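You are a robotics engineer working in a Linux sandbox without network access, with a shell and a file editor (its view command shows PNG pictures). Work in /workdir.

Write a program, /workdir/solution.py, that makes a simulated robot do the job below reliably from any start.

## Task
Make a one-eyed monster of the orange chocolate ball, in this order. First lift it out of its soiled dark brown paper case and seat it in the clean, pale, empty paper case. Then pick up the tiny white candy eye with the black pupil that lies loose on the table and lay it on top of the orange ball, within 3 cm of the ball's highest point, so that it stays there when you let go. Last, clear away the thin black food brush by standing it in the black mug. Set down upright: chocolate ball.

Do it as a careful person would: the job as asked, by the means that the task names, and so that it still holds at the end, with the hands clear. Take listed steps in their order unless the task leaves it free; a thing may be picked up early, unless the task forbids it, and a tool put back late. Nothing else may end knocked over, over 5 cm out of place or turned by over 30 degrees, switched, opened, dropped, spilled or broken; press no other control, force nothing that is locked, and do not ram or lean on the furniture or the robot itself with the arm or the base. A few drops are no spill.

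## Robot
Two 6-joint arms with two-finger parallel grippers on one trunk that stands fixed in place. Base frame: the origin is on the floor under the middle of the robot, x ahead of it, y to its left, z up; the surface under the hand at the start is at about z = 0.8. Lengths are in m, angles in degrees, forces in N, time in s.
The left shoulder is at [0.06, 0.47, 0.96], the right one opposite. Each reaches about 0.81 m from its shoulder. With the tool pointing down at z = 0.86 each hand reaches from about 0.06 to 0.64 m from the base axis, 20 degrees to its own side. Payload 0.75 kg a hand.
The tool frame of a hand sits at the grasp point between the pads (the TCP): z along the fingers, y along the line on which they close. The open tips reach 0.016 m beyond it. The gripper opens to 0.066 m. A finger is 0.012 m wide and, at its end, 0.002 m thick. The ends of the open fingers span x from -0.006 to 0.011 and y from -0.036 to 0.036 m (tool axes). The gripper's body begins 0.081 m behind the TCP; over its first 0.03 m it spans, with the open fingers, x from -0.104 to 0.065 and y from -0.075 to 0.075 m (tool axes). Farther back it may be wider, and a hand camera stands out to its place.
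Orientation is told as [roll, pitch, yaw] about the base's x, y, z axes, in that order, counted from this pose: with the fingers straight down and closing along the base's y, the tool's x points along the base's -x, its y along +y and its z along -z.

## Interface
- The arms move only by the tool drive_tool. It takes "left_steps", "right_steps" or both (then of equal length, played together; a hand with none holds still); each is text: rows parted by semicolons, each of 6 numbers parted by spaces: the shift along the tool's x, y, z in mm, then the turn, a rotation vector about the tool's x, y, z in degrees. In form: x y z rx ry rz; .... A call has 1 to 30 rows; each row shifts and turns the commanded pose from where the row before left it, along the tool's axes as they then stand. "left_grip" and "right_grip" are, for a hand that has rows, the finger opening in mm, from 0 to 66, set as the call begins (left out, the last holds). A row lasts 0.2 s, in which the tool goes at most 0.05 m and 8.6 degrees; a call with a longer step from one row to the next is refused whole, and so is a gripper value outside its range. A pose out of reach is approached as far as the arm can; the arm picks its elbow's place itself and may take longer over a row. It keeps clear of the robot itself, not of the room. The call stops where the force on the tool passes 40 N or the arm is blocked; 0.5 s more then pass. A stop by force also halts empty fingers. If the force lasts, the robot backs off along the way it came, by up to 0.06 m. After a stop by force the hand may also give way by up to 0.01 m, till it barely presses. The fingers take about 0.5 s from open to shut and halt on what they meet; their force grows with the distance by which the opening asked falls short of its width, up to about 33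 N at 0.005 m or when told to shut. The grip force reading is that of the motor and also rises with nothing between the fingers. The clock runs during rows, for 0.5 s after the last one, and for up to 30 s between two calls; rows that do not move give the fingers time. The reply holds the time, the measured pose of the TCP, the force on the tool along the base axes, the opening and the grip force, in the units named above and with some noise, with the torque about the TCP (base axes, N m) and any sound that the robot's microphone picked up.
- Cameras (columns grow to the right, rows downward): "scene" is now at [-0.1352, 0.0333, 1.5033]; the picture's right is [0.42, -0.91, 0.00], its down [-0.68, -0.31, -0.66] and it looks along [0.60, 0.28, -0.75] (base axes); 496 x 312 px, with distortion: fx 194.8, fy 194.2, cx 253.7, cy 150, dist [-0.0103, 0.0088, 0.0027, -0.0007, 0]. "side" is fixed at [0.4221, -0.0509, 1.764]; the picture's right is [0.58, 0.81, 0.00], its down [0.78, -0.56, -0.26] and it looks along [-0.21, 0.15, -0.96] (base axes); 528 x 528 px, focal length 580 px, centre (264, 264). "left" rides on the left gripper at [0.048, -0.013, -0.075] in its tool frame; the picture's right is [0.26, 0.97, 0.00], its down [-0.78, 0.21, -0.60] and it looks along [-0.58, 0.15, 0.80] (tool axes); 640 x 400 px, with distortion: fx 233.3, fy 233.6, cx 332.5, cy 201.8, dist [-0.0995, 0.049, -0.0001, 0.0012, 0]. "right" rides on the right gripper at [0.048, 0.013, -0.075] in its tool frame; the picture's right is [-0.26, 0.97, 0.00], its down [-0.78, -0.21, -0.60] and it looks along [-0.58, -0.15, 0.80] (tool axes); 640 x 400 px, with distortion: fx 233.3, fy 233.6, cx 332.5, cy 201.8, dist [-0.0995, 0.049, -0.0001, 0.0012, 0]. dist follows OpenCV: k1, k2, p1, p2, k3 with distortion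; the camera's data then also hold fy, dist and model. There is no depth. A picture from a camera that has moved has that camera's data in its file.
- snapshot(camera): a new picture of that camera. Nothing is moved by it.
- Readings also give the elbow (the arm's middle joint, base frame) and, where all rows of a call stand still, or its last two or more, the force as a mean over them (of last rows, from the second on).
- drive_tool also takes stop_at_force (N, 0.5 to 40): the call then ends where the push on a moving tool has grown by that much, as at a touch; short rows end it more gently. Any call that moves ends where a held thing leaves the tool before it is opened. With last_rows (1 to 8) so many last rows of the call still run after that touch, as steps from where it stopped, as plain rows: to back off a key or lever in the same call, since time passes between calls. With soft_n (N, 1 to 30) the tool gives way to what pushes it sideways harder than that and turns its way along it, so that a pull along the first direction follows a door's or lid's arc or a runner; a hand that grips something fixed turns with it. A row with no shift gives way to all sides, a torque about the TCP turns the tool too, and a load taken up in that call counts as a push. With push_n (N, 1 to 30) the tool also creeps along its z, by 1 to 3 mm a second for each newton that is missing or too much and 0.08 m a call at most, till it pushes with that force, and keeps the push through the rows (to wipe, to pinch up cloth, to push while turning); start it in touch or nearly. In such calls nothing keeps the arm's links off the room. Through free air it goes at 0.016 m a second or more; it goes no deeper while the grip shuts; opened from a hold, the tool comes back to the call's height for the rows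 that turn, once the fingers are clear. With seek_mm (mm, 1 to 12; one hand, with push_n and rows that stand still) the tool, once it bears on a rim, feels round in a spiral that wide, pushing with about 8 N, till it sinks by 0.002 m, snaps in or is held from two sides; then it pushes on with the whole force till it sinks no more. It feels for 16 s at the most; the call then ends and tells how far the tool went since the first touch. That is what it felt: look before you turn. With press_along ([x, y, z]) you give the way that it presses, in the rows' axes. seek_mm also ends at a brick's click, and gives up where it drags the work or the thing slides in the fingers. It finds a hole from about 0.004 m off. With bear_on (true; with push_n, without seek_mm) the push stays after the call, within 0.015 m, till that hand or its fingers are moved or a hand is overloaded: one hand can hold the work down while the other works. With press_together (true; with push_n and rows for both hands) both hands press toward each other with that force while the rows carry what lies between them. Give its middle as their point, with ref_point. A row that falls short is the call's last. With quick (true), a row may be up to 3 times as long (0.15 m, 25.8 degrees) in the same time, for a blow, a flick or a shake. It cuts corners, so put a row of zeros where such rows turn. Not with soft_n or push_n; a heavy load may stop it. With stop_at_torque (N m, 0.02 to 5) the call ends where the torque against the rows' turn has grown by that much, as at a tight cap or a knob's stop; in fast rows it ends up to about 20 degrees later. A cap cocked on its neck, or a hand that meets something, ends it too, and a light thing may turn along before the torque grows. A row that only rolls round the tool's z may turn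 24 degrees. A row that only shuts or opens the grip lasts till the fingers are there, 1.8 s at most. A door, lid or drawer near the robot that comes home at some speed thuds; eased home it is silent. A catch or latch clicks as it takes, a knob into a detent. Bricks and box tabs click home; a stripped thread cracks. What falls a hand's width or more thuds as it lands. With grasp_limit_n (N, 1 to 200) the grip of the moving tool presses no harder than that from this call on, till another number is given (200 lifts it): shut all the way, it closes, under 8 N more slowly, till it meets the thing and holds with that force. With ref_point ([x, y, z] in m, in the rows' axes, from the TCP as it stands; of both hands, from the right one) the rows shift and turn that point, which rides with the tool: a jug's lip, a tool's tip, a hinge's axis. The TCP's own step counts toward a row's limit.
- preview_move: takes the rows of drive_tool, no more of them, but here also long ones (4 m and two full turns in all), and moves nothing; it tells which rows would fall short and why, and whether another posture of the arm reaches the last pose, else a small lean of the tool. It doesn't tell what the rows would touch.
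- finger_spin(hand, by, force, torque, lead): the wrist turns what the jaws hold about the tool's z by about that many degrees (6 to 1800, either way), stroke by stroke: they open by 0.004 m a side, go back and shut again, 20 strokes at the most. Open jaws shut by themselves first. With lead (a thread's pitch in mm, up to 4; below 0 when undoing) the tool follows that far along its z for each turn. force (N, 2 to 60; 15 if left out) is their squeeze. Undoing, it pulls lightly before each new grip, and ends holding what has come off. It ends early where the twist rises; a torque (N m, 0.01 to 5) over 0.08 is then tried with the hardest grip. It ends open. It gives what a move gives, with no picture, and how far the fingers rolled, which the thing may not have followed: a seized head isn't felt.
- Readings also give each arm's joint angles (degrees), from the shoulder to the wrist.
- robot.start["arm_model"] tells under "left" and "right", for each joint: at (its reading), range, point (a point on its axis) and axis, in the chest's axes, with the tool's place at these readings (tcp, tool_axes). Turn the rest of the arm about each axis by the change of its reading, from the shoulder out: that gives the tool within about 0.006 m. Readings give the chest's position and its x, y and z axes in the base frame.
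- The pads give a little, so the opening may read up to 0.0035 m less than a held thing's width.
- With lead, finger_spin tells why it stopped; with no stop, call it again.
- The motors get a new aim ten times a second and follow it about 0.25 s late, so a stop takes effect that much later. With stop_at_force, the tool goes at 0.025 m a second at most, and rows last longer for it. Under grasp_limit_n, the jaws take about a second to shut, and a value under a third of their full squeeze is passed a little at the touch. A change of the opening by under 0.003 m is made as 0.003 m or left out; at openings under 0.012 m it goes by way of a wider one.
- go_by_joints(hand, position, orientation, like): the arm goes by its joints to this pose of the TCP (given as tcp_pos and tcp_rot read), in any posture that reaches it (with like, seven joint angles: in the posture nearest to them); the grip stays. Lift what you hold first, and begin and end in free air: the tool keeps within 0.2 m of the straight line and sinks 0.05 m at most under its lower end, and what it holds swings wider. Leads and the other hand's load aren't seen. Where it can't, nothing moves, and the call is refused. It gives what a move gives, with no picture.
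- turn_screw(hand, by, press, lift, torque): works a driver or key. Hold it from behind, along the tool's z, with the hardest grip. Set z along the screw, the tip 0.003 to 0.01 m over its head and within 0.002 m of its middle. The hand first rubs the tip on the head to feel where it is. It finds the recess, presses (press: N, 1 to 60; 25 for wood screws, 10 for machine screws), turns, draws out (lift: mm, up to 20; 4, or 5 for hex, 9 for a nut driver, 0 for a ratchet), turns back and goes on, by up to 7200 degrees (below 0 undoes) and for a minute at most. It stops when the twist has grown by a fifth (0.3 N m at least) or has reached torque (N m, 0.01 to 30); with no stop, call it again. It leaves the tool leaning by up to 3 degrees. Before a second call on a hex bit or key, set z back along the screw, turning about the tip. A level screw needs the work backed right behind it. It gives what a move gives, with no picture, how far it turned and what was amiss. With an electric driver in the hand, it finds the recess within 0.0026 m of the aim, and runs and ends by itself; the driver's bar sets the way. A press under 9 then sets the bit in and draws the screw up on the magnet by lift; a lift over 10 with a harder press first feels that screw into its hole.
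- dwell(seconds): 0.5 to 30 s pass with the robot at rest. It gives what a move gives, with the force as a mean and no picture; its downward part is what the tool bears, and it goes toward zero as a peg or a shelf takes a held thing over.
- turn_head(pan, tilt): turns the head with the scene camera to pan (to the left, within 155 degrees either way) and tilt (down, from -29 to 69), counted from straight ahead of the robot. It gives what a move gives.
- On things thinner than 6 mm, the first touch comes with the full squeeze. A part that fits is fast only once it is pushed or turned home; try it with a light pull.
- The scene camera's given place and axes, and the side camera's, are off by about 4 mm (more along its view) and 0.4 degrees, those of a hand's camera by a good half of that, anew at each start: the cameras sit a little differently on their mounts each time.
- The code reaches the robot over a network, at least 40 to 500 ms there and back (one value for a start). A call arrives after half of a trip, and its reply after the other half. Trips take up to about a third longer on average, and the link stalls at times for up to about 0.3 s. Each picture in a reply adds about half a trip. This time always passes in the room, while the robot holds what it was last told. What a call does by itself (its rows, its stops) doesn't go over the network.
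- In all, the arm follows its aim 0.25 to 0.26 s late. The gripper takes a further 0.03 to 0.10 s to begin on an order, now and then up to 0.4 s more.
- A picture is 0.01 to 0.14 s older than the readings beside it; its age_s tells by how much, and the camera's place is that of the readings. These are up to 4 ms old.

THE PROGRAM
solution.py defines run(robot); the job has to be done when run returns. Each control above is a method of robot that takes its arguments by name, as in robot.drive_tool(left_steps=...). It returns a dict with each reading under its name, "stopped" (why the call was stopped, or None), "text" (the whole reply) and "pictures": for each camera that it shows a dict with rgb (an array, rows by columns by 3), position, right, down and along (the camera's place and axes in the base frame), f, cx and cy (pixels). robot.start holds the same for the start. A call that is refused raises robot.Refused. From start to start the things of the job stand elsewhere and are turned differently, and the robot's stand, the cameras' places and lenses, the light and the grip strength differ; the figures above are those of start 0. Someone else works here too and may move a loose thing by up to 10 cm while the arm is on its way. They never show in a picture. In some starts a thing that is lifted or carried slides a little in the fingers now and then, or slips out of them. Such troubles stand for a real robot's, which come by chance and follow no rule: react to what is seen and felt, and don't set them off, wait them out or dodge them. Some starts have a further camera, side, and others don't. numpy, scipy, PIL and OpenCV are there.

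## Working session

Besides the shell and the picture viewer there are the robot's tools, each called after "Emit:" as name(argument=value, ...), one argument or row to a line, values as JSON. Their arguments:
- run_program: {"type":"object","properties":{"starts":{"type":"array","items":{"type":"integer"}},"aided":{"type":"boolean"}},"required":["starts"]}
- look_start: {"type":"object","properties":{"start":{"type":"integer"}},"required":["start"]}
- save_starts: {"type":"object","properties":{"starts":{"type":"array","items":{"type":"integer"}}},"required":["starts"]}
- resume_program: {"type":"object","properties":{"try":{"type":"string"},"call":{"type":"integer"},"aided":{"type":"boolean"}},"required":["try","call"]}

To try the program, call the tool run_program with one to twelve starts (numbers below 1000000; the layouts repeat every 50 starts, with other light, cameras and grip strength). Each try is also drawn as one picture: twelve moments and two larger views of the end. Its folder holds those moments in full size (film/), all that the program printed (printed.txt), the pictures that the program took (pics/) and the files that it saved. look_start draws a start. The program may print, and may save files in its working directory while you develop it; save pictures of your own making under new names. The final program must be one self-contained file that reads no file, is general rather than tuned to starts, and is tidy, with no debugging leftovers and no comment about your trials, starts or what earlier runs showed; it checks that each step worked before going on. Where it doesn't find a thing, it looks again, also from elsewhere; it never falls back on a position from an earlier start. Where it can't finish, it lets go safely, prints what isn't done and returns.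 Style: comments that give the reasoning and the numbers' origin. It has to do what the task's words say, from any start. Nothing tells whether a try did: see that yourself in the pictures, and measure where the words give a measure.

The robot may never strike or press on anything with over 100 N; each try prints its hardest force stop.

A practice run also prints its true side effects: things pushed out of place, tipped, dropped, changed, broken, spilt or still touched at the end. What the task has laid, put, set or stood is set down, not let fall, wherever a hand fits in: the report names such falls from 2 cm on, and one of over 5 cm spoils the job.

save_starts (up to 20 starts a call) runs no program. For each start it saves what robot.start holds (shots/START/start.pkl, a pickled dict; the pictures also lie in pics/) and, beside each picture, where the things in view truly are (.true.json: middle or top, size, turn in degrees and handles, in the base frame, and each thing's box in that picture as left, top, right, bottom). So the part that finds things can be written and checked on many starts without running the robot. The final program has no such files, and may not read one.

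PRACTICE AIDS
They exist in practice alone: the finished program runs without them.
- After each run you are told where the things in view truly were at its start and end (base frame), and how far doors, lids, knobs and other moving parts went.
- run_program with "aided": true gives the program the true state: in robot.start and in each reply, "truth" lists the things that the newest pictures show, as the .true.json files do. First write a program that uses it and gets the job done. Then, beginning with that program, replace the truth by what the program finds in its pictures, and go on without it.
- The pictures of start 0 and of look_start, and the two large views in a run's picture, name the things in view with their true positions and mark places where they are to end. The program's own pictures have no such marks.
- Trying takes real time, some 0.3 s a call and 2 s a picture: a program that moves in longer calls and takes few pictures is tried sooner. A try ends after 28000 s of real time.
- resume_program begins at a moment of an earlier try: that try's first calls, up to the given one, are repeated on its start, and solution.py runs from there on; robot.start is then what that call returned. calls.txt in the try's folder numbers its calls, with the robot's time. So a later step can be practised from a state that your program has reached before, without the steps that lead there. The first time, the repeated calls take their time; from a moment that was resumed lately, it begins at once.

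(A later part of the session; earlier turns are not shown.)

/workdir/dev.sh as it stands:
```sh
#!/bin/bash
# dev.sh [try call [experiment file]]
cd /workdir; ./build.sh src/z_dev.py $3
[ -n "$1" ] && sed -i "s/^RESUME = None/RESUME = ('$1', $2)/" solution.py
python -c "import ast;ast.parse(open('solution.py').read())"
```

```bash
cd /workdir && sed -n '84,405p' runs/047_start31/out.txt | grep -v '^ *[0-9]* *$' | cut -c1-170 | head -120; cat t60.py
```

```text
213 # plan eye left 10.0 1.1494888286724043 10 0
216 # sight eye [array([-0.6,  0.2, -1. ])]
217 # sight mug [array([ 3., -3.,  0.])]
217 # mug contrast 0.8597900688049126
219 # sight eye [array([ 1. , -0.6,  0. ]), array([-11.8,  -7. ,   0. ])]
222 # touch [-0.58 -1.74  2.71] 0.0
223 # touch [-1.04 -1.99  0.87] 0.0
224 # touch [-0.2  -3.13  1.04] 2.0
226 # eye miss [ 0.06  1.84 -0.01] 801.0366535017953 [np.float32(0.5872338), np.float32(0.6030448)]
228 # grip eye 0.0096 10.0
232 # touch [-1.51 -1.05  3.22] 0.0
233 # touch [-1.4  -0.91  0.72] 0.0
234 # touch [-1.96  0.01 -1.78] 0.0
235 # touch [-2.11  0.01 -3.38] 0.0
236 # touch [-2.23  0.34 -5.26] 0.0
237 # touch [-1.98  0.16 -5.28] 1.979899627919444
242 # sight clean case [array([ 1.51, -6.75,  0.  ])]
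244 # sight clean case [array([-1.17,  0.69,  0.  ])]
246 # sight clean case [array([ 0.98, -0.61,  0.  ])]
249 # sight clean case [array([0.84, 1.23, 0.  ])]
249 fished True
249 # plan ball left 10.0 0.8952802448803352 10 0
252 # sight clean case [array([-1. , -0.6,  0. ])]
253 # sight mug [array([ 4., -3.,  0.])]
253 # mug contrast 0.8949109291091274
255 # sight ball [array([-0.45,  0.33,  0.24]), array([-0.46,  0.34,  0.25]), array([-0.45,  0.33,  0.23])]
256 # sight mug [array([ 1., -2.,  0.])]
256 # mug contrast 0.8345041531776375
258 # sight ball [array([-0.35,  0.31,  0.72]), array([-0.35,  0.31,  0.72]), array([-0.36,  0.32,  0.74])]
261 # miss [-0.45  0.53 -1.44]
263 # grip ball 0.0621 14.9
265 # in hand [ 0.32  0.11 -7.68] 0.0621 0.425
265 # pleats 0.5214903812469409 [0.5 0.5 0. ]
267 # in hand [ 0.2  -0.03 -7.43] 0.0621 0.5583333333333333
269 # touch [-1.4   1.17  1.85] 0.0
270 # touch [-1.36  0.8  -0.04] 0.0
273 # in hand [ 6.65 -0.65 40.55] 0.066 0.7166666666666667
275 # sight ball [array([-1.8 ,  1.88,  1.6 ]), array([-1.78,  1.88,  1.72]), array([-1.65,  3.44,  7.49])]
275 # seated 0.5438129521380402 [ 2.6 -1.6 -5.6] 0.8346049170407921
275 True
275 # plan eye left 10.0 0.8232802448803389 10 0
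278 # sight ball [array([-1.04,  0.86,  2.44]), array([-1.05,  0.8 ,  2.35]), array([-1.05,  0.79,  2.43])]
279 # sight mug [array([ 4., -3.,  0.])]
279 # mug contrast 0.871504080851851
281 # sight ball [array([ 0.78, -1.04, -3.81]), array([ 0.78, -1.04, -3.81]), array([ 0.78, -1.04, -3.81])]
283 # sight eye [array([-0.6, -2.2,  0. ])]
284 # sight mug [array([1., 1., 0.])]
284 # mug contrast 0.8110233342241302
286 # sight eye []
286 Trouble: the eye isn't where it was
292 # blots []
294 # blots []
297 # search eye [np.float32(0.21806015), array([410.6,  22.6, 804. ])]
302 # plan eye left 10.0 0.7956121611273735 10 0
304 # sight ball [array([0.04, 0.23, 2.29]), array([0.08, 0.29, 2.2 ]), array([0.08, 0.29, 2.24])]
305 # sight mug [array([ 4., -3.,  0.])]
305 # mug contrast 0.8743899156537316
307 # sight ball [array([ 0.09, -0.18, -2.16]), array([ 0.09, -0.18, -2.17]), array([ 0.1 , -0.17, -2.16])]
309 # sight eye []
309 Trouble: the eye isn't where it was
314 # blots []
316 # search eye [np.float32(0.16658476), array([413. ,  19.4, 804. ])]
320 # plan eye left 10.0 0.906638198218372 10 0
322 # sight ball [array([-0.32,  0.83,  3.19]), array([-0.3 ,  0.74,  2.98]), array([-0.3 ,  0.73,  2.93])]
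323 # sight mug [array([ 3., -3.,  0.])]
323 # mug contrast 0.8732904025173333
325 # sight ball [array([ 0.49, -0.88, -3.12]), array([ 0.49, -0.89, -3.14]), array([ 0.49, -0.89, -3.13])]
327 # sight eye [array([-0.6,  0.2,  0. ])]
328 # sight mug [array([1., 0., 0.])]
328 # mug contrast 0.8006430599130709
331 # sight eye []
331 Trouble: the eye isn't where it was
337 # blots []
339 # search eye [np.float32(0.15994635), array([411.4,  20.2, 804. ])]
346 # plan eye left 9.999999999999998 0.9666346396941151 10 0
349 # sight ball [array([-0.15,  0.46,  1.63]), array([-0.15,  0.46,  1.6 ]), array([-0.15,  0.46,  1.6 ])]
350 # sight mug [array([ 3., -2.,  0.])]
350 # mug contrast 0.8658979249893062
352 # sight ball [array([ 0.39, -0.44, -2.34]), array([ 0.39, -0.44, -2.34]), array([ 0.4 , -0.38, -2.26])]
354 # sight eye [array([ 0.2, -1.4,  0. ])]
355 # sight mug [array([ 1., -2.,  0.])]
355 # mug contrast 0.7933204322435545
360 # sight eye []
360 Trouble: the eye isn't where it was
366 # blots []
368 # blots []
371 # search eye [np.float32(0.24620146), array([410.6,  22.6, 804. ])]
373 # plan eye left 10.0 1.135822536200978 10 0
376 # sight ball [array([-0.18,  0.46,  1.8 ]), array([-0.17,  0.46,  1.8 ]), array([-0.18,  0.46,  1.79])]
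377 # sight mug [array([ 4., -3.,  0.])]
377 # mug contrast 0.8525071778552293
379 # sight ball [array([ 0.15, -0.38, -1.61]), array([ 0.15, -0.38, -1.61]), array([ 0.15, -0.38, -1.61])]
381 # sight eye [array([ 1., -3.,  0.])]
382 # sight mug [array([1., 1., 0.])]
382 # mug contrast 0.8040019237891383
384 # sight eye [array([0.2, 0.2, 0. ])]
387 # touch [-0.91  0.7  -0.46] 0.0
388 # touch [-0.79  0.58 -0.47] 1.9958304655414132
390 # eye miss [-0.99 -0.35  0.17] 799.5317614630434 [np.float32(0.2075399), np.float32(0.2093967)]
392 # grip eye 0.0099 7.2
392 # low route 8
394 # sight ball [array([-0.3 ,  0.02,  0.53]), array([-0.3 ,  0.02,  0.55]), array([-0.3 ,  0.02,  0.53])]
396 # touch [0.52 0.93 3.14] 1.3662058579260155
397 # touch [0.01 0.46 1.53] 0.0
398 # touch [-0.02  0.8  -0.78] 0.0
398 # over ball [-0.02  0.8  -0.78] False
402 # sight ball [array([ 0.6 , -2.37, -3.22]), array([ 0.58, -2.14, -2.73]), array([ 0.56, -1.77, -2.22])]
402 # eye on ball 0.28634682 [-1.94  3.95 35.73]
402 True
import pickle,sys,numpy as np
for a in sys.argv[1:]:
    d,ab=a.split(':'); a,b=map(int,ab.split('-'))
    start,log=pickle.load(open('runs/'+d+'/log.pkl','rb'))
    for n in range(a,b+1):
        name,kw,r=log[n-1]
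        if not isinstance(r,dict) or 'right_opening' not in r: continue
        s='left' if 'left_steps' in kw else 'right'
        T={t['name']:t for t in r.get('truth',[]) if t['centre'][0]<0.6}
        f=lambda k:(np.round(1000*np.array(T[k]['centre'])).astype(int).tolist(),T[k]['tilt']) if k in T else ''
        print(d[9:],n,'t%.1f'%r['t'],'rows',kw.get(s+'_steps','').count(';')+1,kw.get(s+'_grip',''),r[s+'_opening'],r[s+'_finger_force'],np.round(1000*np.array(r[s+'_tcp_pos'])).astype(int).tolist(),'B',*f('chocolate bomb'),'E',*f('candy eye'),(r['stopped'] or '')[11:60])
```

View /workdir/runs/047_start31/film.png

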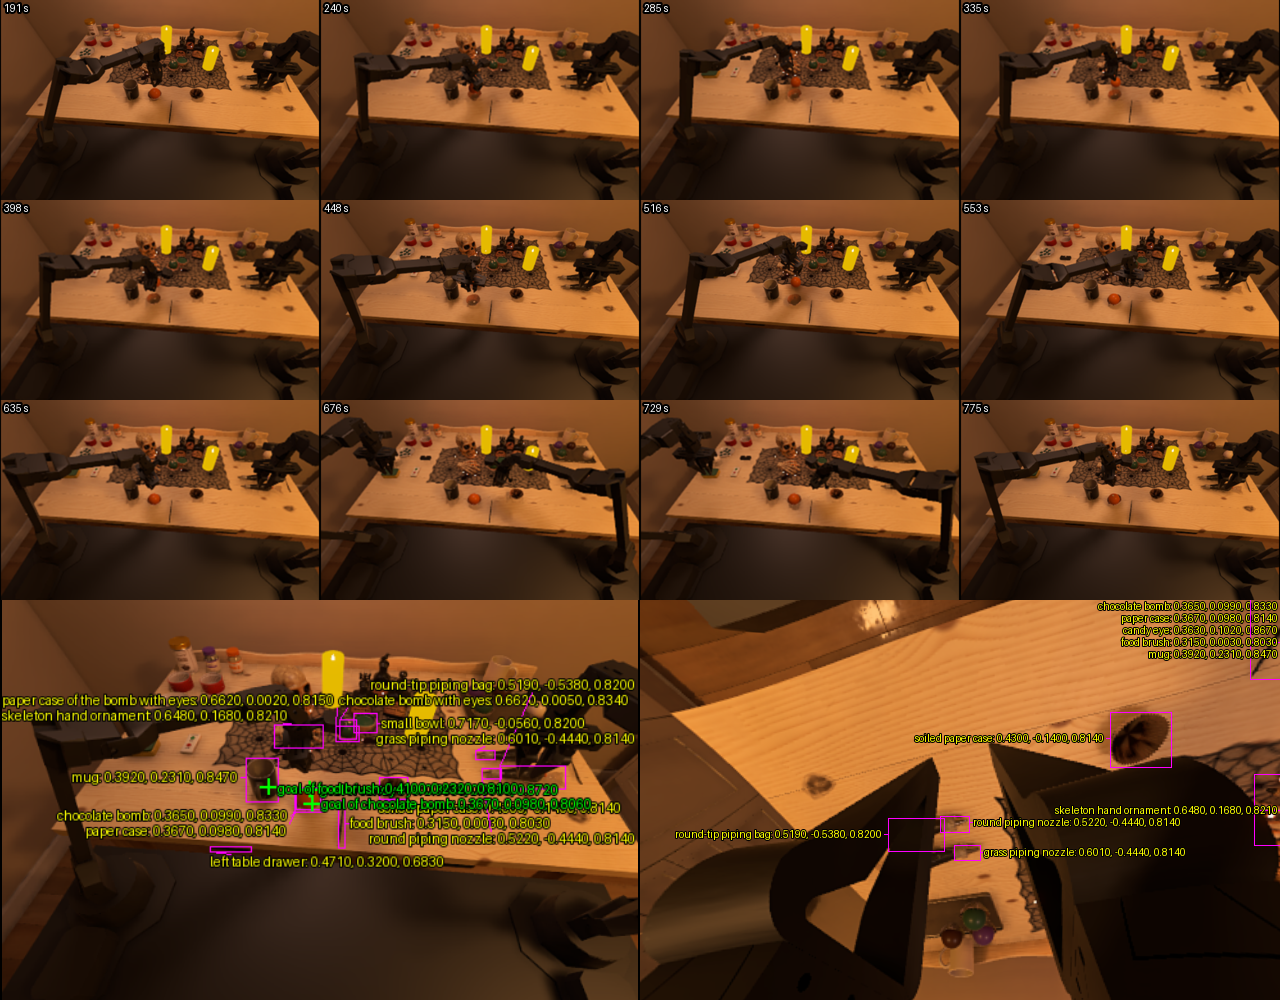

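```bash
cd /workdir && sed -n '1,83p' runs/047_start31/out.txt | cut -c1-150 | grep -v 'touch\|mug' | tail -50; python t60.py 047_start31:60-145 | cut -c1-150 | awk 'NR%3==0'
```

```text
 52 # pleats 0.4278956143963882 [ 2.6 -0.2  0. ]
 54 # in hand [ 0.13  0.04 -6.72] 0.0621 0.475
 59 # in hand [  2.93  -3.48 -13.3 ] 0.066 0.08333333333333333
 62 # sight ball [array([-3.06, -4.97,  0.54]), array([-3.05, -4.97,  0.53]), array([-3.06, -4.97,  0.53])]
 62 # seated 0.5194078032583878 [ 3.3  -0.9  -4.54] 0.8335397491249308
 62 # plan eye right 14.999999999999996 0.23198719351601227 30 15
 66 # sight ball [array([ 0.23,  3.46, -1.2 ]), array([ 0.43,  3.65, -1.44]), array([ 0.43,  3.67, -1.45])]
 69 # sight ball [array([-0.65,  0.12,  1.01]), array([-0.65,  0.12,  1.01]), array([-0.65,  0.12,  1.01])]
 71 # sight eye [array([0.08, 0.5 , 0.  ])]
 75 # sight eye [array([0.89, 1.2 , 0.  ])]
 85 # eye miss [ 0.14 -0.48 -0.04] 801.3292601921022 [np.float64(0.572708010673523), np.float64(0.6041872501373291)]
 87 # grip eye 0.0093 7.6
 87 # low route 12
 88 Trouble: the right arm was stopped: stopped in row 16 (right hand): the held thing left the tool; the commanded pose is now the measured one
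 96 # sight ball [array([ 1.32, -6.16, -5.35]), array([ 0.3 , -3.45,  0.78]), array([-0.14, -0.41,  8.07])]
 96 # eye on ball 0.026251644 [-9.85 -5.02 34.26]
 98 # sight ball [array([-0.76,  2.03,  6.69]), array([-0.75,  2.  ,  6.84]), array([-0.69,  1.98,  6.87])]
 98 # eye on ball 0.02852273 [-12.62  -8.84  32.54]
100 # sight ball [array([-0.39, -0.75,  0.53]), array([-0.38, -0.75,  0.57]), array([-0.39, -0.75,  0.6 ])]
100 # eye on ball 0.026680887 [ -1.87 -16.55  31.92]
100 # plan ball left 10.0 0.8952802448803352 10 0
102 # sight ball [array([-0.32,  1.65, -1.14]), array([-0.31,  1.65, -1.15]), array([-0.32,  1.64, -1.16])]
105 # sight ball [array([ 0.5 , -0.64, -1.29]), array([ 0.5 , -0.64, -1.29]), array([ 0.5 , -0.64, -1.29])]
109 # miss [ 1.19 -0.17  1.97]
111 # grip ball 0.0621 14.7
124 # in hand [ 9.82  1.04 44.17] 0.066 0.875
126 # sight ball [array([-1.51,  5.06, -1.23]), array([-1.51,  5.07, -1.22]), array([-1.51,  5.07, -1.22])]
126 # seated 0.11952140542028428 [ 2.6  -1.6  -2.56] 0.831558498347153
128 # sight ball [array([ 0.24, -0.08, -0.16]), array([ 0.24, -0.08, -0.16]), array([ 0.23, -0.08, -0.15])]
128 # seated 0.22223652501463614 [ 9.6 -0.2 -2.4] 0.831402117438793
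131 # sight ball [array([-1.26,  2.49,  1.94]), array([-1.26,  2.49,  1.94]), array([-1.26,  2.49,  1.94])]
131 # seated 0.15767940894594246 [  0.5  -10.    -4.34] 0.8333422940394598
134 # sight ball [array([ 1.33, -2.37, -1.36]), array([ 1.34, -2.37, -1.36]), array([ 1.33, -2.36, -1.36])]
134 # seated 0.22060588941402393 [ 8.2  -4.4  -2.98] 0.8319787840373988
136 # sight clean case [array([2.69, 1.44, 0.  ])]
136 # in case 0.62126106 [ 19.   -0.2 -24. ]
146 # sight clean case [array([-5.63, -0.53,  0.  ])]
146 # in case 0.6599718 [ 17.4  -1.8 -24. ]
156 # sight clean case [array([-1.53, -1.02,  0.  ])]
156 # in case 0.6271335 [ 19.8  -1.8 -24. ]
168 # sight clean case [array([-7.81,  0.36,  0.  ])]
168 # in case 0.6396334 [ 16.6  -2.6 -24. ]
181 # sight clean case [array([-8.52, -0.16,  0.  ])]
181 # in case 0.58189327 [ 16.6  -1.8 -24. ]
192 # sight clean case [array([-10.  ,   2.54,   0.  ])]
192 # in case 0.62293226 [ 15.   -3.4 -24. ]
203 # sight clean case [array([-6.92,  1.75,  0.  ])]
203 # in case 0.6729747 [ 13.4  -3.4 -24. ]
213 # sight clean case [array([-2.47, -0.39,  0.  ])]
213 # in case 0.64398783 [  2.2  -4.2 -24. ]
31 63 t131.8 rows 18  0.066 0.1 [310, 454, 1065] B [405, 99, 833] 0 E [461, -73, 802] 0 
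31 68 t140.7 rows 9  0.0243 0.0 [404, 96, 892] B [405, 99, 833] 0 E [461, -73, 802] 0 
31 74 t148.1 rows 4  0.0243 0.0 [461, -73, 828] B [405, 99, 833] 0 E [461, -73, 802] 0 
31 78 t152.5 rows 4  0.0243 0.1 [460, -74, 819] B [405, 99, 833] 0 E [461, -73, 802] 0 
31 81 t156.4 rows 3  0.0243 0.2 [460, -72, 817] B [405, 99, 833] 0 E [461, -73, 802] 0 
31 84 t159.6 rows 2  0.0243 0.1 [460, -72, 816] B [405, 99, 833] 0 E [461, -73, 802] 0 
31 88 t167.3 rows 16  0.0 2.9 [404, 96, 882] B [405, 99, 833] 0 E [426, 99, 803] 178 row 16 (right hand): the held thing left the tool
31 91 t172.8 rows 11  0.024 0.0 [404, 96, 950] B [405, 99, 833] 0 E [426, 99, 803] 178 
31 94 t179.6 rows 1  0.024 0.0 [301, -358, 1061] B [405, 99, 833] 0 E [426, 99, 803] 178 
31 99 t190.6 rows 18  0.066 0.1 [394, 98, 953] B [405, 99, 833] 0 E [426, 99, 803] 178 
31 106 t229.5 rows 4  0.066 0.1 [406, 92, 860] B [405, 99, 833] 0 E 
31 109 t234.4 rows 8  0.066 0.1 [406, 91, 845] B [405, 99, 834] 1 E 
31 112 t239.9 rows 11  0.0621 14.2 [407, 92, 890] B [406, 101, 879] 3 E 
31 115 t247.6 rows 3  0.0621 14.3 [497, 91, 847] B [495, 99, 833] 3 E 
31 118 t250.9 rows 2  0.0621 15.2 [498, 90, 847] B [496, 98, 833] 3 E 
31 121 t255.0 rows 3  0.0621 15.2 [495, 95, 848] B [493, 103, 835] 3 E 
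31 125 t261.2 rows 7  0.066 0.0 [511, 100, 933] B [493, 104, 832] 0 E [427, 100, 803] 180 
31 130 t274.3 rows 24  0.024 0.0 [502, 44, 924] B [493, 104, 832] 0 E [427, 100, 803] 180 
31 135 t287.3 rows 10  0.066 0.1 [420, 96, 898] B [493, 104, 832] 0 E [427, 100, 803] 180 
31 139 t298.4 rows 11  0.0006 0.1 [430, 95, 838] B [493, 104, 832] 0 E [427, 100, 803] 180 
31 142 t304.1 rows 7  0.0006 0.2 [415, 95, 820] B [493, 104, 832] 0 E [420, 99, 803] 180 
31 145 t311.8 rows 13  0.0006 0.0 [423, 100, 899] B [493, 104, 832] 0 E [420, 99, 803] 180 
```

```bash
cd /workdir && ./dev.sh 042_start31 100 && grep -n "^RESUME" solution.py && cat src/z_dev.py
```

```text
2184:RESUME = ('042_start31', 100)


RESUME = None
EXP = None
JOBS = []
_init = Worker.__init__
def _init2(self, robot):
    _init(self, robot); JOBS.append(self)
Worker.__init__ = _init2
class Done(BaseException): pass
_run = run
def run(robot):
    import pickle, traceback, sys
    log, old, start = [], [], robot.start
    if RESUME:
        start, old = pickle.load(open('/workdir/runs/%s/log.pkl' % RESUME[0], 'rb'))
        old = old[:RESUME[1]]
    class W:
        Refused = robot.Refused
        def __getattr__(s, name):
            def call(**kw):
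                if len(log) < len(old):
                    assert old[len(log)][0] == name, (len(log), name, old[len(log)][0])
                    log.append(old[len(log)]); return log[-1][2]
                if EXP and len(log) == len(old) and JOBS:
                    EXP(JOBS.pop()); raise Done
                try:
                    r = getattr(robot, name)(**kw)
                except robot.Refused as e:
                    log.append((name, kw, e.args)); raise
                log.append((name, kw, r)); return r
            return call
    W.start = start
    np.set_printoptions(precision=2, suppress=True, linewidth=200)
    class Out:
        fresh = True
        def write(s, t):
            if s.fresh and t.strip(): out.write('%3d ' % len(log))
            out.write(t); s.fresh = t.endswith('\n')
        def flush(s): pass
    out = open('out.txt', 'w'); so = sys.stdout; sys.stdout = Out()
    try:
        _run(W())
    except Done:
        pass
    finally:
        sys.stdout = so; out.close()
        pickle.dump((start, log), open('log.pkl', 'wb'))
        print(''.join(l for l in open('out.txt') if l[4:5] != '#')[-700:])
```

Emit:
resume_program(
  try="042_start31",
  call=100,
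  aided=true,
)

```text
start 31: the program ran to its end; ended at 1008 s after 373 calls; force stops 0; side effects: none; picture: runs/048_start31/film.png
truly, at the start (base frame, m): chocolate bomb middle [0.43, -0.14, 0.833], turned -90.0 degrees; paper case middle [0.408, 0.101, 0.814], turned 28.0 degrees; candy eye middle [0.461, -0.073, 0.802], turned 107.0 degrees; food brush middle [0.315, 0.003, 0.803], turned 177.0 degrees; mug middle [0.392, 0.231, 0.847], turned -177.0 degrees; soiled paper case middle [0.43, -0.14, 0.814], turned -90.0 degrees
truly, at the end (base frame, m): chocolate bomb middle [0.385, 0.122, 0.833], turned -62.0 degrees; paper case middle [0.388, 0.124, 0.814], turned 26.0 degrees; food brush middle [0.315, 0.003, 0.803], turned 177.0 degrees; mug middle [0.392, 0.231, 0.847], turned -177.0 degrees; soiled paper case middle [0.44, -0.173, 0.814], turned -78.0 degrees; round piping nozzle middle [0.522, -0.444, 0.814], turned -4.0 degrees; round-tip piping bag middle [0.519, -0.538, 0.82]; candle remote middle [0.58, 0.52, 0.807], turned -90.0 degrees; grass piping nozzle middle [0.601, -0.444, 0.814], turned -177.0 degrees; sponge middle [0.545, 0.67, 0.816]; right table drawer middle [0.471, -0.32, 0.683], slid to 0.0 (shut 0.0, open 0.36); grass-tip piping bag middle [0.602, -0.538, 0.821]; left table drawer middle [0.471, 0.32, 0.683], slid to 0.0 (shut 0.0, open 0.36)
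truly, parts that move: left table drawer slides from 0 (shut) to 360 (open) mm: 0 at the start, 0 to 0 on the way, 0 at the end; right table drawer slides from 0 (shut) to 360 (open) mm: 0 at the start, 0 to 0 on the way, 0 at the end; remote off button slides from 0 (shut) to 2 (open) mm: -0 at the start, -0 to -0 on the way, -0 at the end; remote on button slides from 0 (shut) to 2 (open) mm: -0 at the start, -0 to -0 on the way, -0 at the end; string lights switch slides from -12 (shut) to 0 (open) mm: -0 at the start, -0 to -0 on the way, -0 at the end; dial turns from 0 (shut) to 355 (open) degrees: 0 at the start, 0 to 0 on the way, 0 at the end
 88 Trouble: the right arm was stopped: stopped in row 16 (right hand): the held thing left the tool; the commanded pose is now the measured one
219 Giving up: the eye is nowhere to be seen
469 Giving up: the eye is nowhere to be seen
472 Not done: laying the eye on the ball; standing the brush in the mug
```

```bash
cd /workdir && awk '$1>=100' runs/048_start31/out.txt | cut -c1-150 | grep -v 'touch\|mug\|blots \[\]' | head -90
```

```text
100 # sight ball [array([-0.39, -0.75,  0.53]), array([-0.38, -0.75,  0.57]), array([-0.39, -0.75,  0.6 ])]
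100 # eye on ball 0.026680887 [ -1.87 -16.55  31.92]
109 # search eye [np.float32(0.24700011), array([617. ,  33.8, 804. ])]
219 Giving up: the eye is nowhere to be seen
219 # plan ball left 10.0 0.8152802448803353 10 0
223 # sight ball [array([-0.35,  1.98, -1.83]), array([-0.36,  2.01, -1.85]), array([-0.35,  1.98, -1.84])]
228 # sight ball [array([ 0.24,  0.23, -0.51]), array([ 0.24,  0.23, -0.51]), array([ 0.24,  0.23, -0.51])]
230 # miss [0.39 1.82 1.6 ]
232 # grip ball 0.0621 14.5
247 # in hand [  2.35  -2.15 -14.39] 0.066 0.05
249 # sight ball [array([-1.65, -0.4 , -1.67]), array([-1.64, -0.4 , -1.7 ]), array([-1.65, -0.38, -1.67])]
249 # seated 0.12125398438904035 [ 2.6  -3.   -2.21] 0.831206698121122
251 # sight ball [array([-0.26,  0.17,  0.5 ]), array([-0.26,  0.17,  0.5 ]), array([-0.26,  0.17,  0.49])]
251 # seated 0.1858460046698492 [ 8.9  -3.   -2.71] 0.8317054039497217
253 # sight ball [array([-0.63,  0.26,  0.34]), array([-0.63,  0.26,  0.34]), array([-0.63,  0.26,  0.34])]
253 # seated 0.21158611476867423 [ 4.    3.3  -3.05] 0.832050047937325
255 # sight ball [array([ 0.85, -0.81, -1.18]), array([ 0.85, -0.81, -1.18]), array([ 0.85, -0.81, -1.19])]
255 # seated 0.29846910037474483 [ 8.9   9.6  -1.87] 0.830874529506925
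257 # sight clean case [array([2.  , 0.32, 0.  ])]
257 # in case 0.59672445 [ 18.2   0.6 -24. ]
268 # sight clean case [array([1.74, 0.31, 0.  ])]
268 # in case 0.6261533 [ 17.4  -0.2 -24. ]
278 # sight clean case [array([0.4 , 0.14, 0.  ])]
278 # in case 0.6203042 [ 17.4  -0.2 -24. ]
288 # sight clean case [array([0.18, 0.65, 0.  ])]
288 # in case 0.64422464 [ 17.4  -0.2 -24. ]
298 # sight clean case [array([1.84, 0.89, 0.  ])]
298 # in case 0.6631411 [ 18.2  -1.  -24. ]
300 # sight clean case [array([ 0.34, -0.59,  0.  ])]
300 # in case 0.6182643 [ 18.2  -0.2 -24. ]
302 # sight clean case [array([-0.04,  0.04,  0.  ])]
302 # in case 0.5939607 [ 18.2  -0.2 -24. ]
304 # sight clean case [array([-0.25,  0.4 ,  0.  ])]
304 # in case 0.6812547 [ 18.2  -0.2 -24. ]
306 # sight clean case [array([ 0.21, -0.3 ,  0.  ]), array([105.28,  77.2 ,   0.  ])]
306 # in case 0.660201 [ 18.2  -1.  -24. ]
306 # plan ball left 25.0 0.6182006122008508 25 0
309 # sight clean case [array([-2.11, -1.08,  0.  ])]
312 # sight ball [array([0.1 , 1.41, 0.78]), array([0.1 , 1.41, 0.78]), array([0.09, 1.41, 0.78])]
317 # sight ball [array([-0.64, -0.56,  0.7 ]), array([-0.63, -0.56,  0.69]), array([-0.63, -0.56,  0.7 ])]
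322 # miss [ 1.48  0.88 -0.12]
324 # grip ball 0.0621 13.9
326 # in hand [ 2.44  0.13 -6.67] 0.0621 0.475
326 # pleats 0.5129662809339623 [1.2 1.9 0. ]
328 # in hand [ 2.52  0.08 -6.76] 0.0621 0.5166666666666667
335 # in hand [-0.88 -4.29 -5.37] 0.066 0.1
337 # sight ball [array([-0.68, -0.32,  1.04]), array([-0.69, -0.32,  1.04]), array([-0.67, -0.3 ,  1.08])]
337 # seated 0.6069889536207175 [ 1.9   1.2  -5.04] 0.8340410916192609
339 # sight ball [array([-0.32,  3.16,  8.8 ]), array([-0.52,  4.04, 10.87]), array([-0.45,  3.85, 10.41])]
339 # eye on ball 0.026283443 [-10.78  -6.97  33.63]
341 # sight ball [array([ 1.02, -4.85, -5.91]), array([ 0.98, -4.83, -6.37]), array([ 0.94, -4.82, -6.17])]
341 # eye on ball 0.02756846 [-12.58  -9.79  32.28]
343 # sight ball [array([-0.77,  0.35, -2.26]), array([-0.76,  0.35, -2.25]), array([-0.77,  0.35, -2.24])]
343 # eye on ball 0.028562188 [ -1.87 -16.55  31.92]
389 # blots [(np.float64(0.19903218746185303), array([381.84, 101.88]))]
397 # blots [(np.float64(0.1667831689119339), array([428.97, 118.8 ]))]
402 # blots [(np.float64(0.20526012778282166), array([505.72,  22.29])), (np.float64(0.1483822613954544), array([516.59, -11.62]))]
413 # search eye [np.float32(0.17370781), array([ 549. , -234.2,  804. ])]
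444 # search eye [np.float32(0.15978375), array([616.2,  35.4, 804. ])]
469 Giving up: the eye is nowhere to be seen
```

```bash
cd /workdir && sed -n '283,326p' src/i_job.py
```

```text
        shun = unit(rolled) if 0 < np.linalg.norm(rolled) < 0.06 else np.zeros(3)
        room.knots.append(blot)     # if it doesn't move, it is something else
        first = at_height(blot, TABLE + 0.008)
        # It has 20 mm of play between the pads, so the way back pushes it by 6 mm.
        for away in (blot - room.at["ball"], room.at["ball"] - blot):
            if self.nudge(lambda tool: first + np.outer(np.copysign([0, 0.032, 0.006], tool[:, 1] @ away),
                                                        tool[:, 1]), AJAR, (), shun):
                room.lost["eye"] = blot
                raise Trouble("the eye may have stood on its edge")

    def shift_case(self, name, place, length):
        """Push a case by this length away from a place; in all by 35 mm at most, of the 50 allowed."""
        room, case = self.room, self.room.at[name]
        length = min(length, 0.035 - room.pushed[name])
        if length < 0.005:
            return
        room.pushed[name] += length
        out, moved = unit(at_height(place - case, 0)), room.on_spot(case)
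        # The tips pass over the eye; where they meet the rim, the shut fingers are 15 mm thick.
        touch = at_height(case, TABLE + 0.016) + (CASE_R + 0.0075) * out
        if self.nudge(lambda _: (touch + 0.012 * out, touch - length * out), 0, moved + ["eye"]):
            room.at.update({name: room.at[name] - length * out for name in moved})

    def look_under(self, name, hint):
        """Pictures of what a case's rim has hidden on the side toward hint."""
        case = self.room.at[name]
        self.shift_case(name, hint, 0.025)
        yield from self.views_of(at_height(case, TABLE) + 0.035 * unit(at_height(hint - case, 0)), 0.18)

    def take_eye(self, arm, pick):
        """Grip the eye by its rim; returns where the middle of its base then is, in tool axes."""
        room, eye = self.room, at_height(self.room.at["eye"], TABLE)
        eye = at_height(self.inspect(arm, "eye", flat_grasp(eye, pick), pick, AJAR), TABLE)
        arm.slide(flat_grasp(eye, pick) + 0.012 * UP, pick, within=0.0015)
        from_above = arm.look()
        eye = at_height(self.measure("eye", from_above), TABLE)
        for _ in range(6):
            tip = flat_grasp(eye, pick)
            arm.slide(tip + 0.008 * UP, pick, within=0.0015)
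            if not arm.lower(tip, pick):
                raise Trouble("the fingers don't meet the table")
            # The touch tells the table's height as this arm reads it, and so the eye's distance.
            floor = eye[2] + arm.pose()[0][2] - tip[2]
            # Down here the fingers' shadows may blot it out; then the look from above has to do.
```

```bash
cd /workdir && python t60.py 048_start31:257-298 | cut -c1-130; grep -n "def slide" -A32 src/d_arm.py
```

```text
31 258 t565.0 rows 13  0.066 0.1 [425, 118, 934] B [484, 124, 832] 1 E [417, 124, 803] 180 
31 259 t570.3 rows 4 0 0.0 19.0 [425, 118, 933] B [484, 124, 832] 1 E [417, 124, 803] 180 
31 260 t573.1 rows 11  0.0 19.1 [422, 119, 840] B [484, 124, 832] 1 E [417, 124, 803] 180 
31 261 t574.9 rows 6  0.0 19.4 [421, 118, 828] B [484, 124, 832] 1 E [417, 124, 803] 180 
31 262 t576.2 rows 4  0.0 19.1 [422, 118, 828] B [484, 124, 832] 1 E [418, 125, 803] 180 
31 263 t578.0 rows 6  0.0 19.2 [417, 115, 822] B [484, 124, 832] 1 E [418, 124, 804] 170 
31 264 t579.7 rows 6  0.0 19.3 [405, 116, 823] B [484, 124, 832] 1 E [418, 124, 803] 180 
31 265 t581.5 rows 6  0.0 19.3 [412, 116, 833] B [484, 124, 832] 1 E [418, 124, 803] 180 
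31 266 t584.2 rows 11  0.0 19.0 [413, 116, 881] B [484, 124, 832] 1 E [418, 124, 803] 180 
31 267 t588.0 rows 16  0.0 19.2 [414, 122, 901] B [484, 124, 832] 1 E [418, 124, 803] 180 
31 269 t591.4 rows 13  0.0 19.3 [426, 118, 932] B [484, 124, 832] 1 E [418, 124, 803] 180 
31 270 t592.7 rows 4 0 0.0 19.7 [426, 118, 932] B [484, 124, 832] 1 E [418, 124, 803] 180 
31 271 t595.5 rows 11  0.0 18.7 [425, 116, 842] B [484, 124, 832] 1 E [418, 124, 803] 180 
31 272 t597.5 rows 7  0.0 18.6 [423, 116, 829] B [484, 124, 832] 1 E [418, 124, 803] 180 
31 273 t599.2 rows 6  0.0 19.1 [419, 116, 823] B [484, 124, 832] 1 E [418, 124, 804] 170 
31 274 t601.0 rows 6  0.0 18.9 [408, 117, 823] B [484, 124, 832] 1 E [418, 124, 803] 180 
31 275 t602.7 rows 6  0.0 19.7 [413, 117, 832] B [484, 124, 832] 1 E [418, 124, 803] 180 
31 276 t605.5 rows 11  0.0 19.4 [414, 118, 880] B [484, 124, 832] 1 E [418, 124, 803] 180 
31 277 t609.3 rows 16  0.0 18.9 [416, 124, 901] B [484, 124, 832] 1 E [418, 124, 803] 180 
31 279 t612.6 rows 13  0.0 18.6 [427, 118, 933] B [484, 124, 832] 1 E [418, 124, 803] 180 
31 280 t614.0 rows 4 0 0.0 19.4 [427, 118, 933] B [484, 124, 832] 1 E [418, 124, 803] 180 
31 281 t616.8 rows 11  0.0 19.5 [425, 116, 841] B [484, 124, 832] 1 E [418, 124, 803] 180 
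31 282 t618.7 rows 7  0.0 19.5 [424, 117, 828] B [484, 124, 832] 1 E [419, 125, 803] 180 
31 283 t620.5 rows 6  0.0 19.3 [419, 116, 822] B [484, 124, 832] 1 E [419, 125, 804] 170 
31 284 t622.2 rows 6  0.0 19.2 [407, 116, 822] B [484, 124, 832] 1 E [418, 125, 803] 180 
31 285 t624.0 rows 6  0.0 19.3 [413, 117, 832] B [484, 124, 832] 1 E [418, 125, 803] 180 
31 286 t626.8 rows 11  0.0 18.8 [414, 118, 878] B [484, 124, 832] 1 E [418, 125, 803] 180 
31 287 t630.5 rows 16  0.0 19.1 [415, 123, 901] B [484, 124, 832] 1 E [418, 125, 803] 180 
31 289 t633.9 rows 13  0.0 19.3 [426, 119, 933] B [484, 124, 832] 1 E [418, 125, 803] 180 
31 290 t635.3 rows 4 0 0.0 18.8 [426, 118, 933] B [484, 124, 832] 1 E [418, 125, 803] 180 
31 291 t638.0 rows 11  0.0 18.8 [424, 116, 840] B [484, 124, 832] 1 E [418, 125, 803] 180 
31 292 t640.0 rows 7  0.0 19.1 [426, 117, 828] B [484, 124, 832] 1 E [421, 125, 803] 180 
31 293 t641.8 rows 6  0.0 19.0 [421, 118, 823] B [484, 124, 832] 1 E [421, 125, 804] 170 
31 294 t643.7 rows 7  0.0 19.1 [410, 117, 822] B [484, 124, 832] 1 E [421, 125, 803] 180 
31 295 t645.5 rows 6  0.0 19.0 [413, 118, 831] B [484, 124, 832] 1 E [421, 125, 803] 180 
31 296 t648.2 rows 11  0.0 19.6 [414, 118, 876] B [484, 124, 832] 1 E [421, 125, 803] 180 
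31 297 t653.0 rows 21  0.0 19.2 [415, 116, 897] B [484, 124, 832] 1 E [421, 125, 803] 180 
208:    def slide(self, tip, tool=None, step=0.012, within=None, free=True):
209-        """Move straight; with within, correct until the fingertips are that near."""
210-        tool = self.pose()[1] if tool is None else tool
211-        self.follow(self.line(tip, tool, step), free)
212-        for _ in range(3 if within else 0):
213-            if np.linalg.norm(self.pose()[0] - tip) < within:
214-                break
215-            self.follow(self.line(tip, tool, step), free)
216-
217-    def lower(self, tip, tool, past=0.012, touch=0.0018):
218-        """Go down to 4 mm above tip, then 2 mm at a time to past below it; True if held up before.
219-
220-        With its joints on their bands' edges the hand follows such a step to 0.5 mm, so a lag of
221-        2 mm is a touch, of 2 to 3 N. Higher up than expected, it may be slack and has to be greater.
222-        """
223-        self.slide(tip + 0.004 * UP, tool, step=0.004, free=False)
224-        aim, lag = None, 0.0
225-        for _ in range(16):
226-            here, now = self.pose()
227-            step = min(here[2] - tip[2] + past, 0.002)
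228-            if step < 0.0005:
229-                break
230-            change = self.line(here - step * UP, now, 1)[-1] - self.q
231-            if aim is None:     # the joints that do most of the work have their slack taken up
232-                edges = self.q + self.band(self.q)
233-                aim = np.where(np.abs(change) * LEVERS < step / 2, self.aim, np.where(
234-                    change > 0, np.maximum(self.aim, edges[1]), np.minimum(self.aim, edges[0])))
235-            aim = aim + change
236-            self.send([aim] * 3)
237-            z = self.pose()[0][2]
238-            lag = 0.0 if here[2] - z > 0.7 * step else lag + step - max(here[2] - z, 0)
239-            print("# touch", 1000 * (self.pose()[0] - tip), 1000 * lag)  # DEV
240-            if here[2] - z < step / 2 and lag > touch + np.clip(z - tip[2] - 0.001, 0, 0.003):
```

```bash
cd /workdir && cat src/b_const.py src/g_room.py; grep -n "def hand_points" -B2 -A26 src/d_arm.py
```

```text
# ---------------------------------------------------------------- sizes

TABLE = 0.8                     # height of the table top
UP = np.array([0.0, 0.0, 1.0])
BALL_R = 0.032
BALL_Z = TABLE + 0.033          # its middle, when it rests on a case's paper floor
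FOOT_R = 0.012                  # of the flat foot that it stands on
FOOT_TILT = 2 * np.arctan(FOOT_R / BALL_R)      # tipped over, it rests on its side and the foot's edge
CASE_R = 0.0385                 # middle of the pleated rim
CASE_Z = TABLE + 0.029
PLEATS = 50
CASES = ("clean case", "soiled case")
EYE_H = 0.004
EYE_R = 0.0053
PUPIL_R = 0.0025
BRUSH_L = 0.153
BRUSH_Z = TABLE + 0.003         # its axis, when it lies on the table
BRUSH_GRIP = 0.035              # from its upper end: the fingers then stay 20 mm above the mug's rim
MUG_R = 0.039
RIM_R = 0.038                   # middle of its rim
MUG_Z = TABLE + 0.095
MUG_FLOOR = TABLE + 0.007

# The part of the table in which the hands can work: x from, x to, y from, y to.
ZONE = (0.16, 0.62, -0.36, 0.50)
BACK_X, BACK_Z = 0.645, 0.96    # behind it stand the decorations, the nearest candle this high
SAFE_Z = MUG_Z + 0.02           # fingertips at this height clear all that stands in it
MOVED = 0.012                   # two looks at a thing that hasn't been moved agree within this

# The gripper in tool axes. The fingers are wedges that end in an edge 9.7 mm long and 2.2 mm
# thick. All poses below are those of TIP, the point midway between the two edges.
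TIP = np.array([0.0035, 0.0, 0.0165])
TIP_HALF = 0.0049
TIP_THICK = 0.0022
FLARE_NEAR, FLARE_FAR = 0.208, 0.354    # slopes of a wedge's sides, toward and away from the camera
FLARE_OUT, FLARE_IN = 0.406, 0.095      # slopes of its back and of its pad
FULL_OPEN = 66                          # mm
AJAR = 24                               # mm; leaves the eye and the brush 7 mm of play on either side
BALL_SQUEEZE, EYE_SQUEEZE, BRUSH_SQUEEZE = 16, 8, 20


class Trouble(Exception):
    """A step did not go as planned; it can be begun anew from a fresh look."""


class Missing(Exception):
    """A thing doesn't show from anywhere, so trying again is of no use."""


# ---------------------------------------------------------------- geometry

def unit(v):
    return v / np.linalg.norm(v, axis=-1, keepdims=True)


def rot(vector):
    return cv2.Rodrigues(np.asarray(vector, float))[0]


def rotvec(matrix):
    return cv2.Rodrigues(np.ascontiguousarray(matrix))[0].ravel()


def angle_about(axis, a, b):
    """The turn about a unit axis that brings a into the half plane of b."""
    return np.arctan2(axis @ np.cross(a, b), a @ b - (a @ axis) * (b @ axis))


def heading(angle):
    return np.stack([np.cos(angle), np.sin(angle), np.zeros_like(angle)], -1)


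def circle(count):
    return heading(np.arange(count) * 2 * np.pi / count)


def attitude(yaw, lean):
    """Tool axes with the jaws level and the fingers leaning from straight down toward yaw."""
    return rot(UP * yaw) @ rot([0.0, -lean, 0.0]) @ np.diag([-1.0, 1.0, -1.0])


def lean_of(tool):
    return np.arcsin(-tool[2, 0])


def tilt_of(base):
    """How far from upright a thing is whose base faces this way."""
    return np.arccos(np.clip(-base[2], -1, 1))


def level_grid(zone, z, step):
    x, y = np.meshgrid(np.arange(zone[0], zone[1], step), np.arange(zone[2], zone[3], step),
                       indexing="ij")
    return np.stack([x, y, np.full_like(x, z)], -1)


def tilts(most, step=0.028):
    """Axes tilted every way from upright, by up to most; a step is 1 mm on the ball."""
    turns = level_grid((-most, most, -most, most), 0, step).reshape(-1, 3)
    return np.array([rot(turn) for turn in turns if np.linalg.norm(turn) < most])


def at_height(point, z):
    return np.array([point[0], point[1], z])


def around(point, reach):
    """The part of the zone near a point."""
    x, y = np.clip(point[:2], ZONE[::2], ZONE[1::2])
    return (max(x - reach, ZONE[0]), min(x + reach, ZONE[1]),
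            max(y - reach, ZONE[2]), min(y + reach, ZONE[3]))


def in_zone(points, zone):
    x, y = points[..., 0], points[..., 1]
    return (zone[0] < x) & (x < zone[1]) & (zone[2] < y) & (y < zone[3])


def apart(a, b):
    """Distance in plan; of two things with ends, the greater of the distances between them."""
    return float(np.linalg.norm((a - b)[..., :2], axis=-1).max())


def middle_of(place):
    return place.reshape(-1, 3).mean(0)


def best(options):
    """Of tuples that begin with a score, the one with the highest."""
    return max(options, key=lambda option: option[0])


# ---------------------------------------------------------------- keeping clear

def hand_points(opening):
    """Points on the gripper's skin, from its tips in tool axes, at most 25 mm apart."""
    fingers = finger_corners(opening, (0.0, 0.006, 0.013, 0.022, 0.035, 0.055, 0.08)).reshape(-1, 3)
    # The body's stated box, continued back to the wrist, and the camera that stands out from it.
    box = itertools.product(np.linspace(-0.104, 0.065, 8), np.linspace(-0.075, 0.075, 7),
                            (-0.081, -0.105, -0.13, -0.155))
    camera = itertools.product((0.048, 0.065), (-0.035, 0.0, 0.035), (-0.068,))
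    return np.vstack([fingers, np.array(list(box) + list(camera)) - TIP])


def stand_off(tip, tool):
    """Where a hand waits and looks before it goes to tip: drawn back till it is above the mug."""
    return tip - tool[:, 2] * max(0.07, (SAFE_Z - tip[2]) / -tool[2, 2])


def approach(tip, tool):
    """The poses that a grasp passes through: on the way in, at the thing, and lifting it."""
    far = stand_off(tip, tool)
    return [(place, tool) for place in (far, (far + tip) / 2, tip, tip + 0.045 * UP)]


class Room:
    """Where the things were last seen, and how near a hand comes to them."""

    # Each thing as upright posts under its noted place: their radius, and a padding all round.
    SHAPES = {"ball": (0, BALL_R), "soiled case": (CASE_R + 0.001, 0), "mug": (MUG_R, 0),
              "clean case": (CASE_R + 0.001, 0), "eye": (EYE_R, 0), "brush": (0, 0.004),
              "standing brush": (0.065, 0)}

    def __init__(self):
        self.at = {}                        # by name: a middle, or the two ends of the brush
        self.lost = {}                      # by name: where to begin the search
        self.front = ZONE[0]                # x of the table's front edge
        self.seat = None                    # the case that the ball sits in, or "table", if known
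        self.foot = -UP                     # the way that the ball's foot faces, as far as is known
        self.upright = True                 # false from a fall until the ball is set upright again
        self.knots = []                     # the dark blots that the table had from the start
        self.pushed = collections.defaultdict(float)    # by name: how far the hands have shifted it
        self.fished = False                 # whether the eye has been sought under the ball
        self.whim = 0.0                     # chance in the merits, so that a retry goes another way
        self.daring = 0.0                   # how much of the margins a plan may use up
        self.dice = np.random.default_rng(0)
        self.handle = np.ones(36, bool)     # the directions in which the mug's handle may lie

    def note(self, name, place):
        if name == "mug" and (name not in self.at or apart(place, self.at[name]) > MOVED):
            self.handle[:] = True
        self.at[name] = place
        self.lost.pop(name, None)
        if name == "mug" and "standing brush" in self.at:
            self.at["standing brush"] = place + 0.04 * UP
        if name == "ball" and self.seat in CASES:
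            self.at[self.seat] = at_height(place, CASE_Z)

    def lose(self, name):
        self.lost[name] = middle_of(self.at.pop(name))
        return Trouble("the %s isn't where it was" % name)

    def on_spot(self, place):
        """The things that stand on one spot, as the ball and its case do."""
        return [name for name, spot in self.at.items() if apart(spot, place) < 0.015]

    def posts(self, without):
        """Rows of x, y, top, radius, padding."""
        posts = [(*spot, *self.SHAPES[name]) for name, place in self.at.items() if name not in without
                 for spot in (np.linspace(*place, 24) if name == "brush" else [place])]
        if "mug" in self.at:
            posts += [(*spot[:2], TABLE + 0.066, 0, 0.02)
                      for spot in self.at["mug"] + 0.058 * circle(36)[self.handle]]
        return np.array(posts).reshape(-1, 5)

    def clearance(self, tip, tool, points, without=()):
        """The least gap between these points of a hand and the room, less what they may be off.

        That is 2 mm at the fingertips and grows by 3 degrees' worth with the distance from them.
        The last 15 mm of the fingers may come down on the table.
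        """
        far = np.linalg.norm(points * [1, 0, 1], axis=1)
        x, y, z = (tip + points @ tool.T).T
        gaps = np.minimum(np.where(far > 0.015, z - TABLE, 1),
                          np.maximum(BACK_X - x, z - BACK_Z))
        posts = self.posts(without)
        if len(posts):
            aside = np.hypot(x[:, None] - posts[:, 0], y[:, None] - posts[:, 1]) - posts[:, 3]
            above = z[:, None] - posts[:, 2]
            outside = np.hypot(np.maximum(aside, 0), np.maximum(above, 0))
            depth = np.minimum(np.maximum(aside, above), 0)
            gaps = np.minimum(gaps, (outside + depth - posts[:, 4]).min(1))
        return (gaps - 0.002 - 0.05 * far).min()

    def covers(self, place, view, names):
        """Whether a camera has a place in line with the ball or with the mouth of a case or the mug."""
        return any(apart(view.on_level(view.pixels(place), spot[2]), spot) < MUG_R
                   for name, spot in self.at.items() if name in names)

    def merit(self, arm, poses, points, without=()):
        """How well an arm can take all these poses: 1 with room to spare, -9 not at all.

        Enough to spare is 8 mm from the things and 8 degrees from the joints' limits. An elbow
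        bent by under 45 degrees costs a little: friction then reads as nearly the 40 N of a stop.
        """
        merit, bend = 1.0, np.radians(45)
        for tip, tool in poses:
            q = arm.joints(tip, tool)
            if q is None:
                return -9.0
            gap = self.clearance(tip, tool, points, without)
            if gap < -0.002 - self.daring:      # margins and all, the gripper is smaller than its box
                return -9.0
            merit = min(merit, arm.leeway(q) / np.radians(8), gap / 0.008)
            bend = min(bend, q[2] - arm.chain.straight)
        return merit - (45 - np.degrees(bend)) / 80 + self.whim * self.dice.random()

    def grasps(self, arm, place, lean, grasp, mm, without=()):
        """(merit, tool axes) for each way to turn a hand for a grasp at this lean and opening.

        grasp gives the fingertips' place for the thing's place and the tool axes.
        """
        # The camera's line of sight to the fingertips has to be free, too.
        points = np.vstack([hand_points(mm / 1000), np.linspace(0, 1, 8)[:, None] * arm.lens_place])
        without = self.on_spot(place) + list(without)
        most = 90 if self.daring else 60
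        tools = {turn: attitude(arm.bearing(place) + np.radians(turn), lean)
                 for turn in range(-most, most + 1, 10)}
        return [(self.merit(arm, approach(grasp(place, tool), tool), points, without) - abs(turn) / 500, tool)
                for turn, tool in tools.items()]
```

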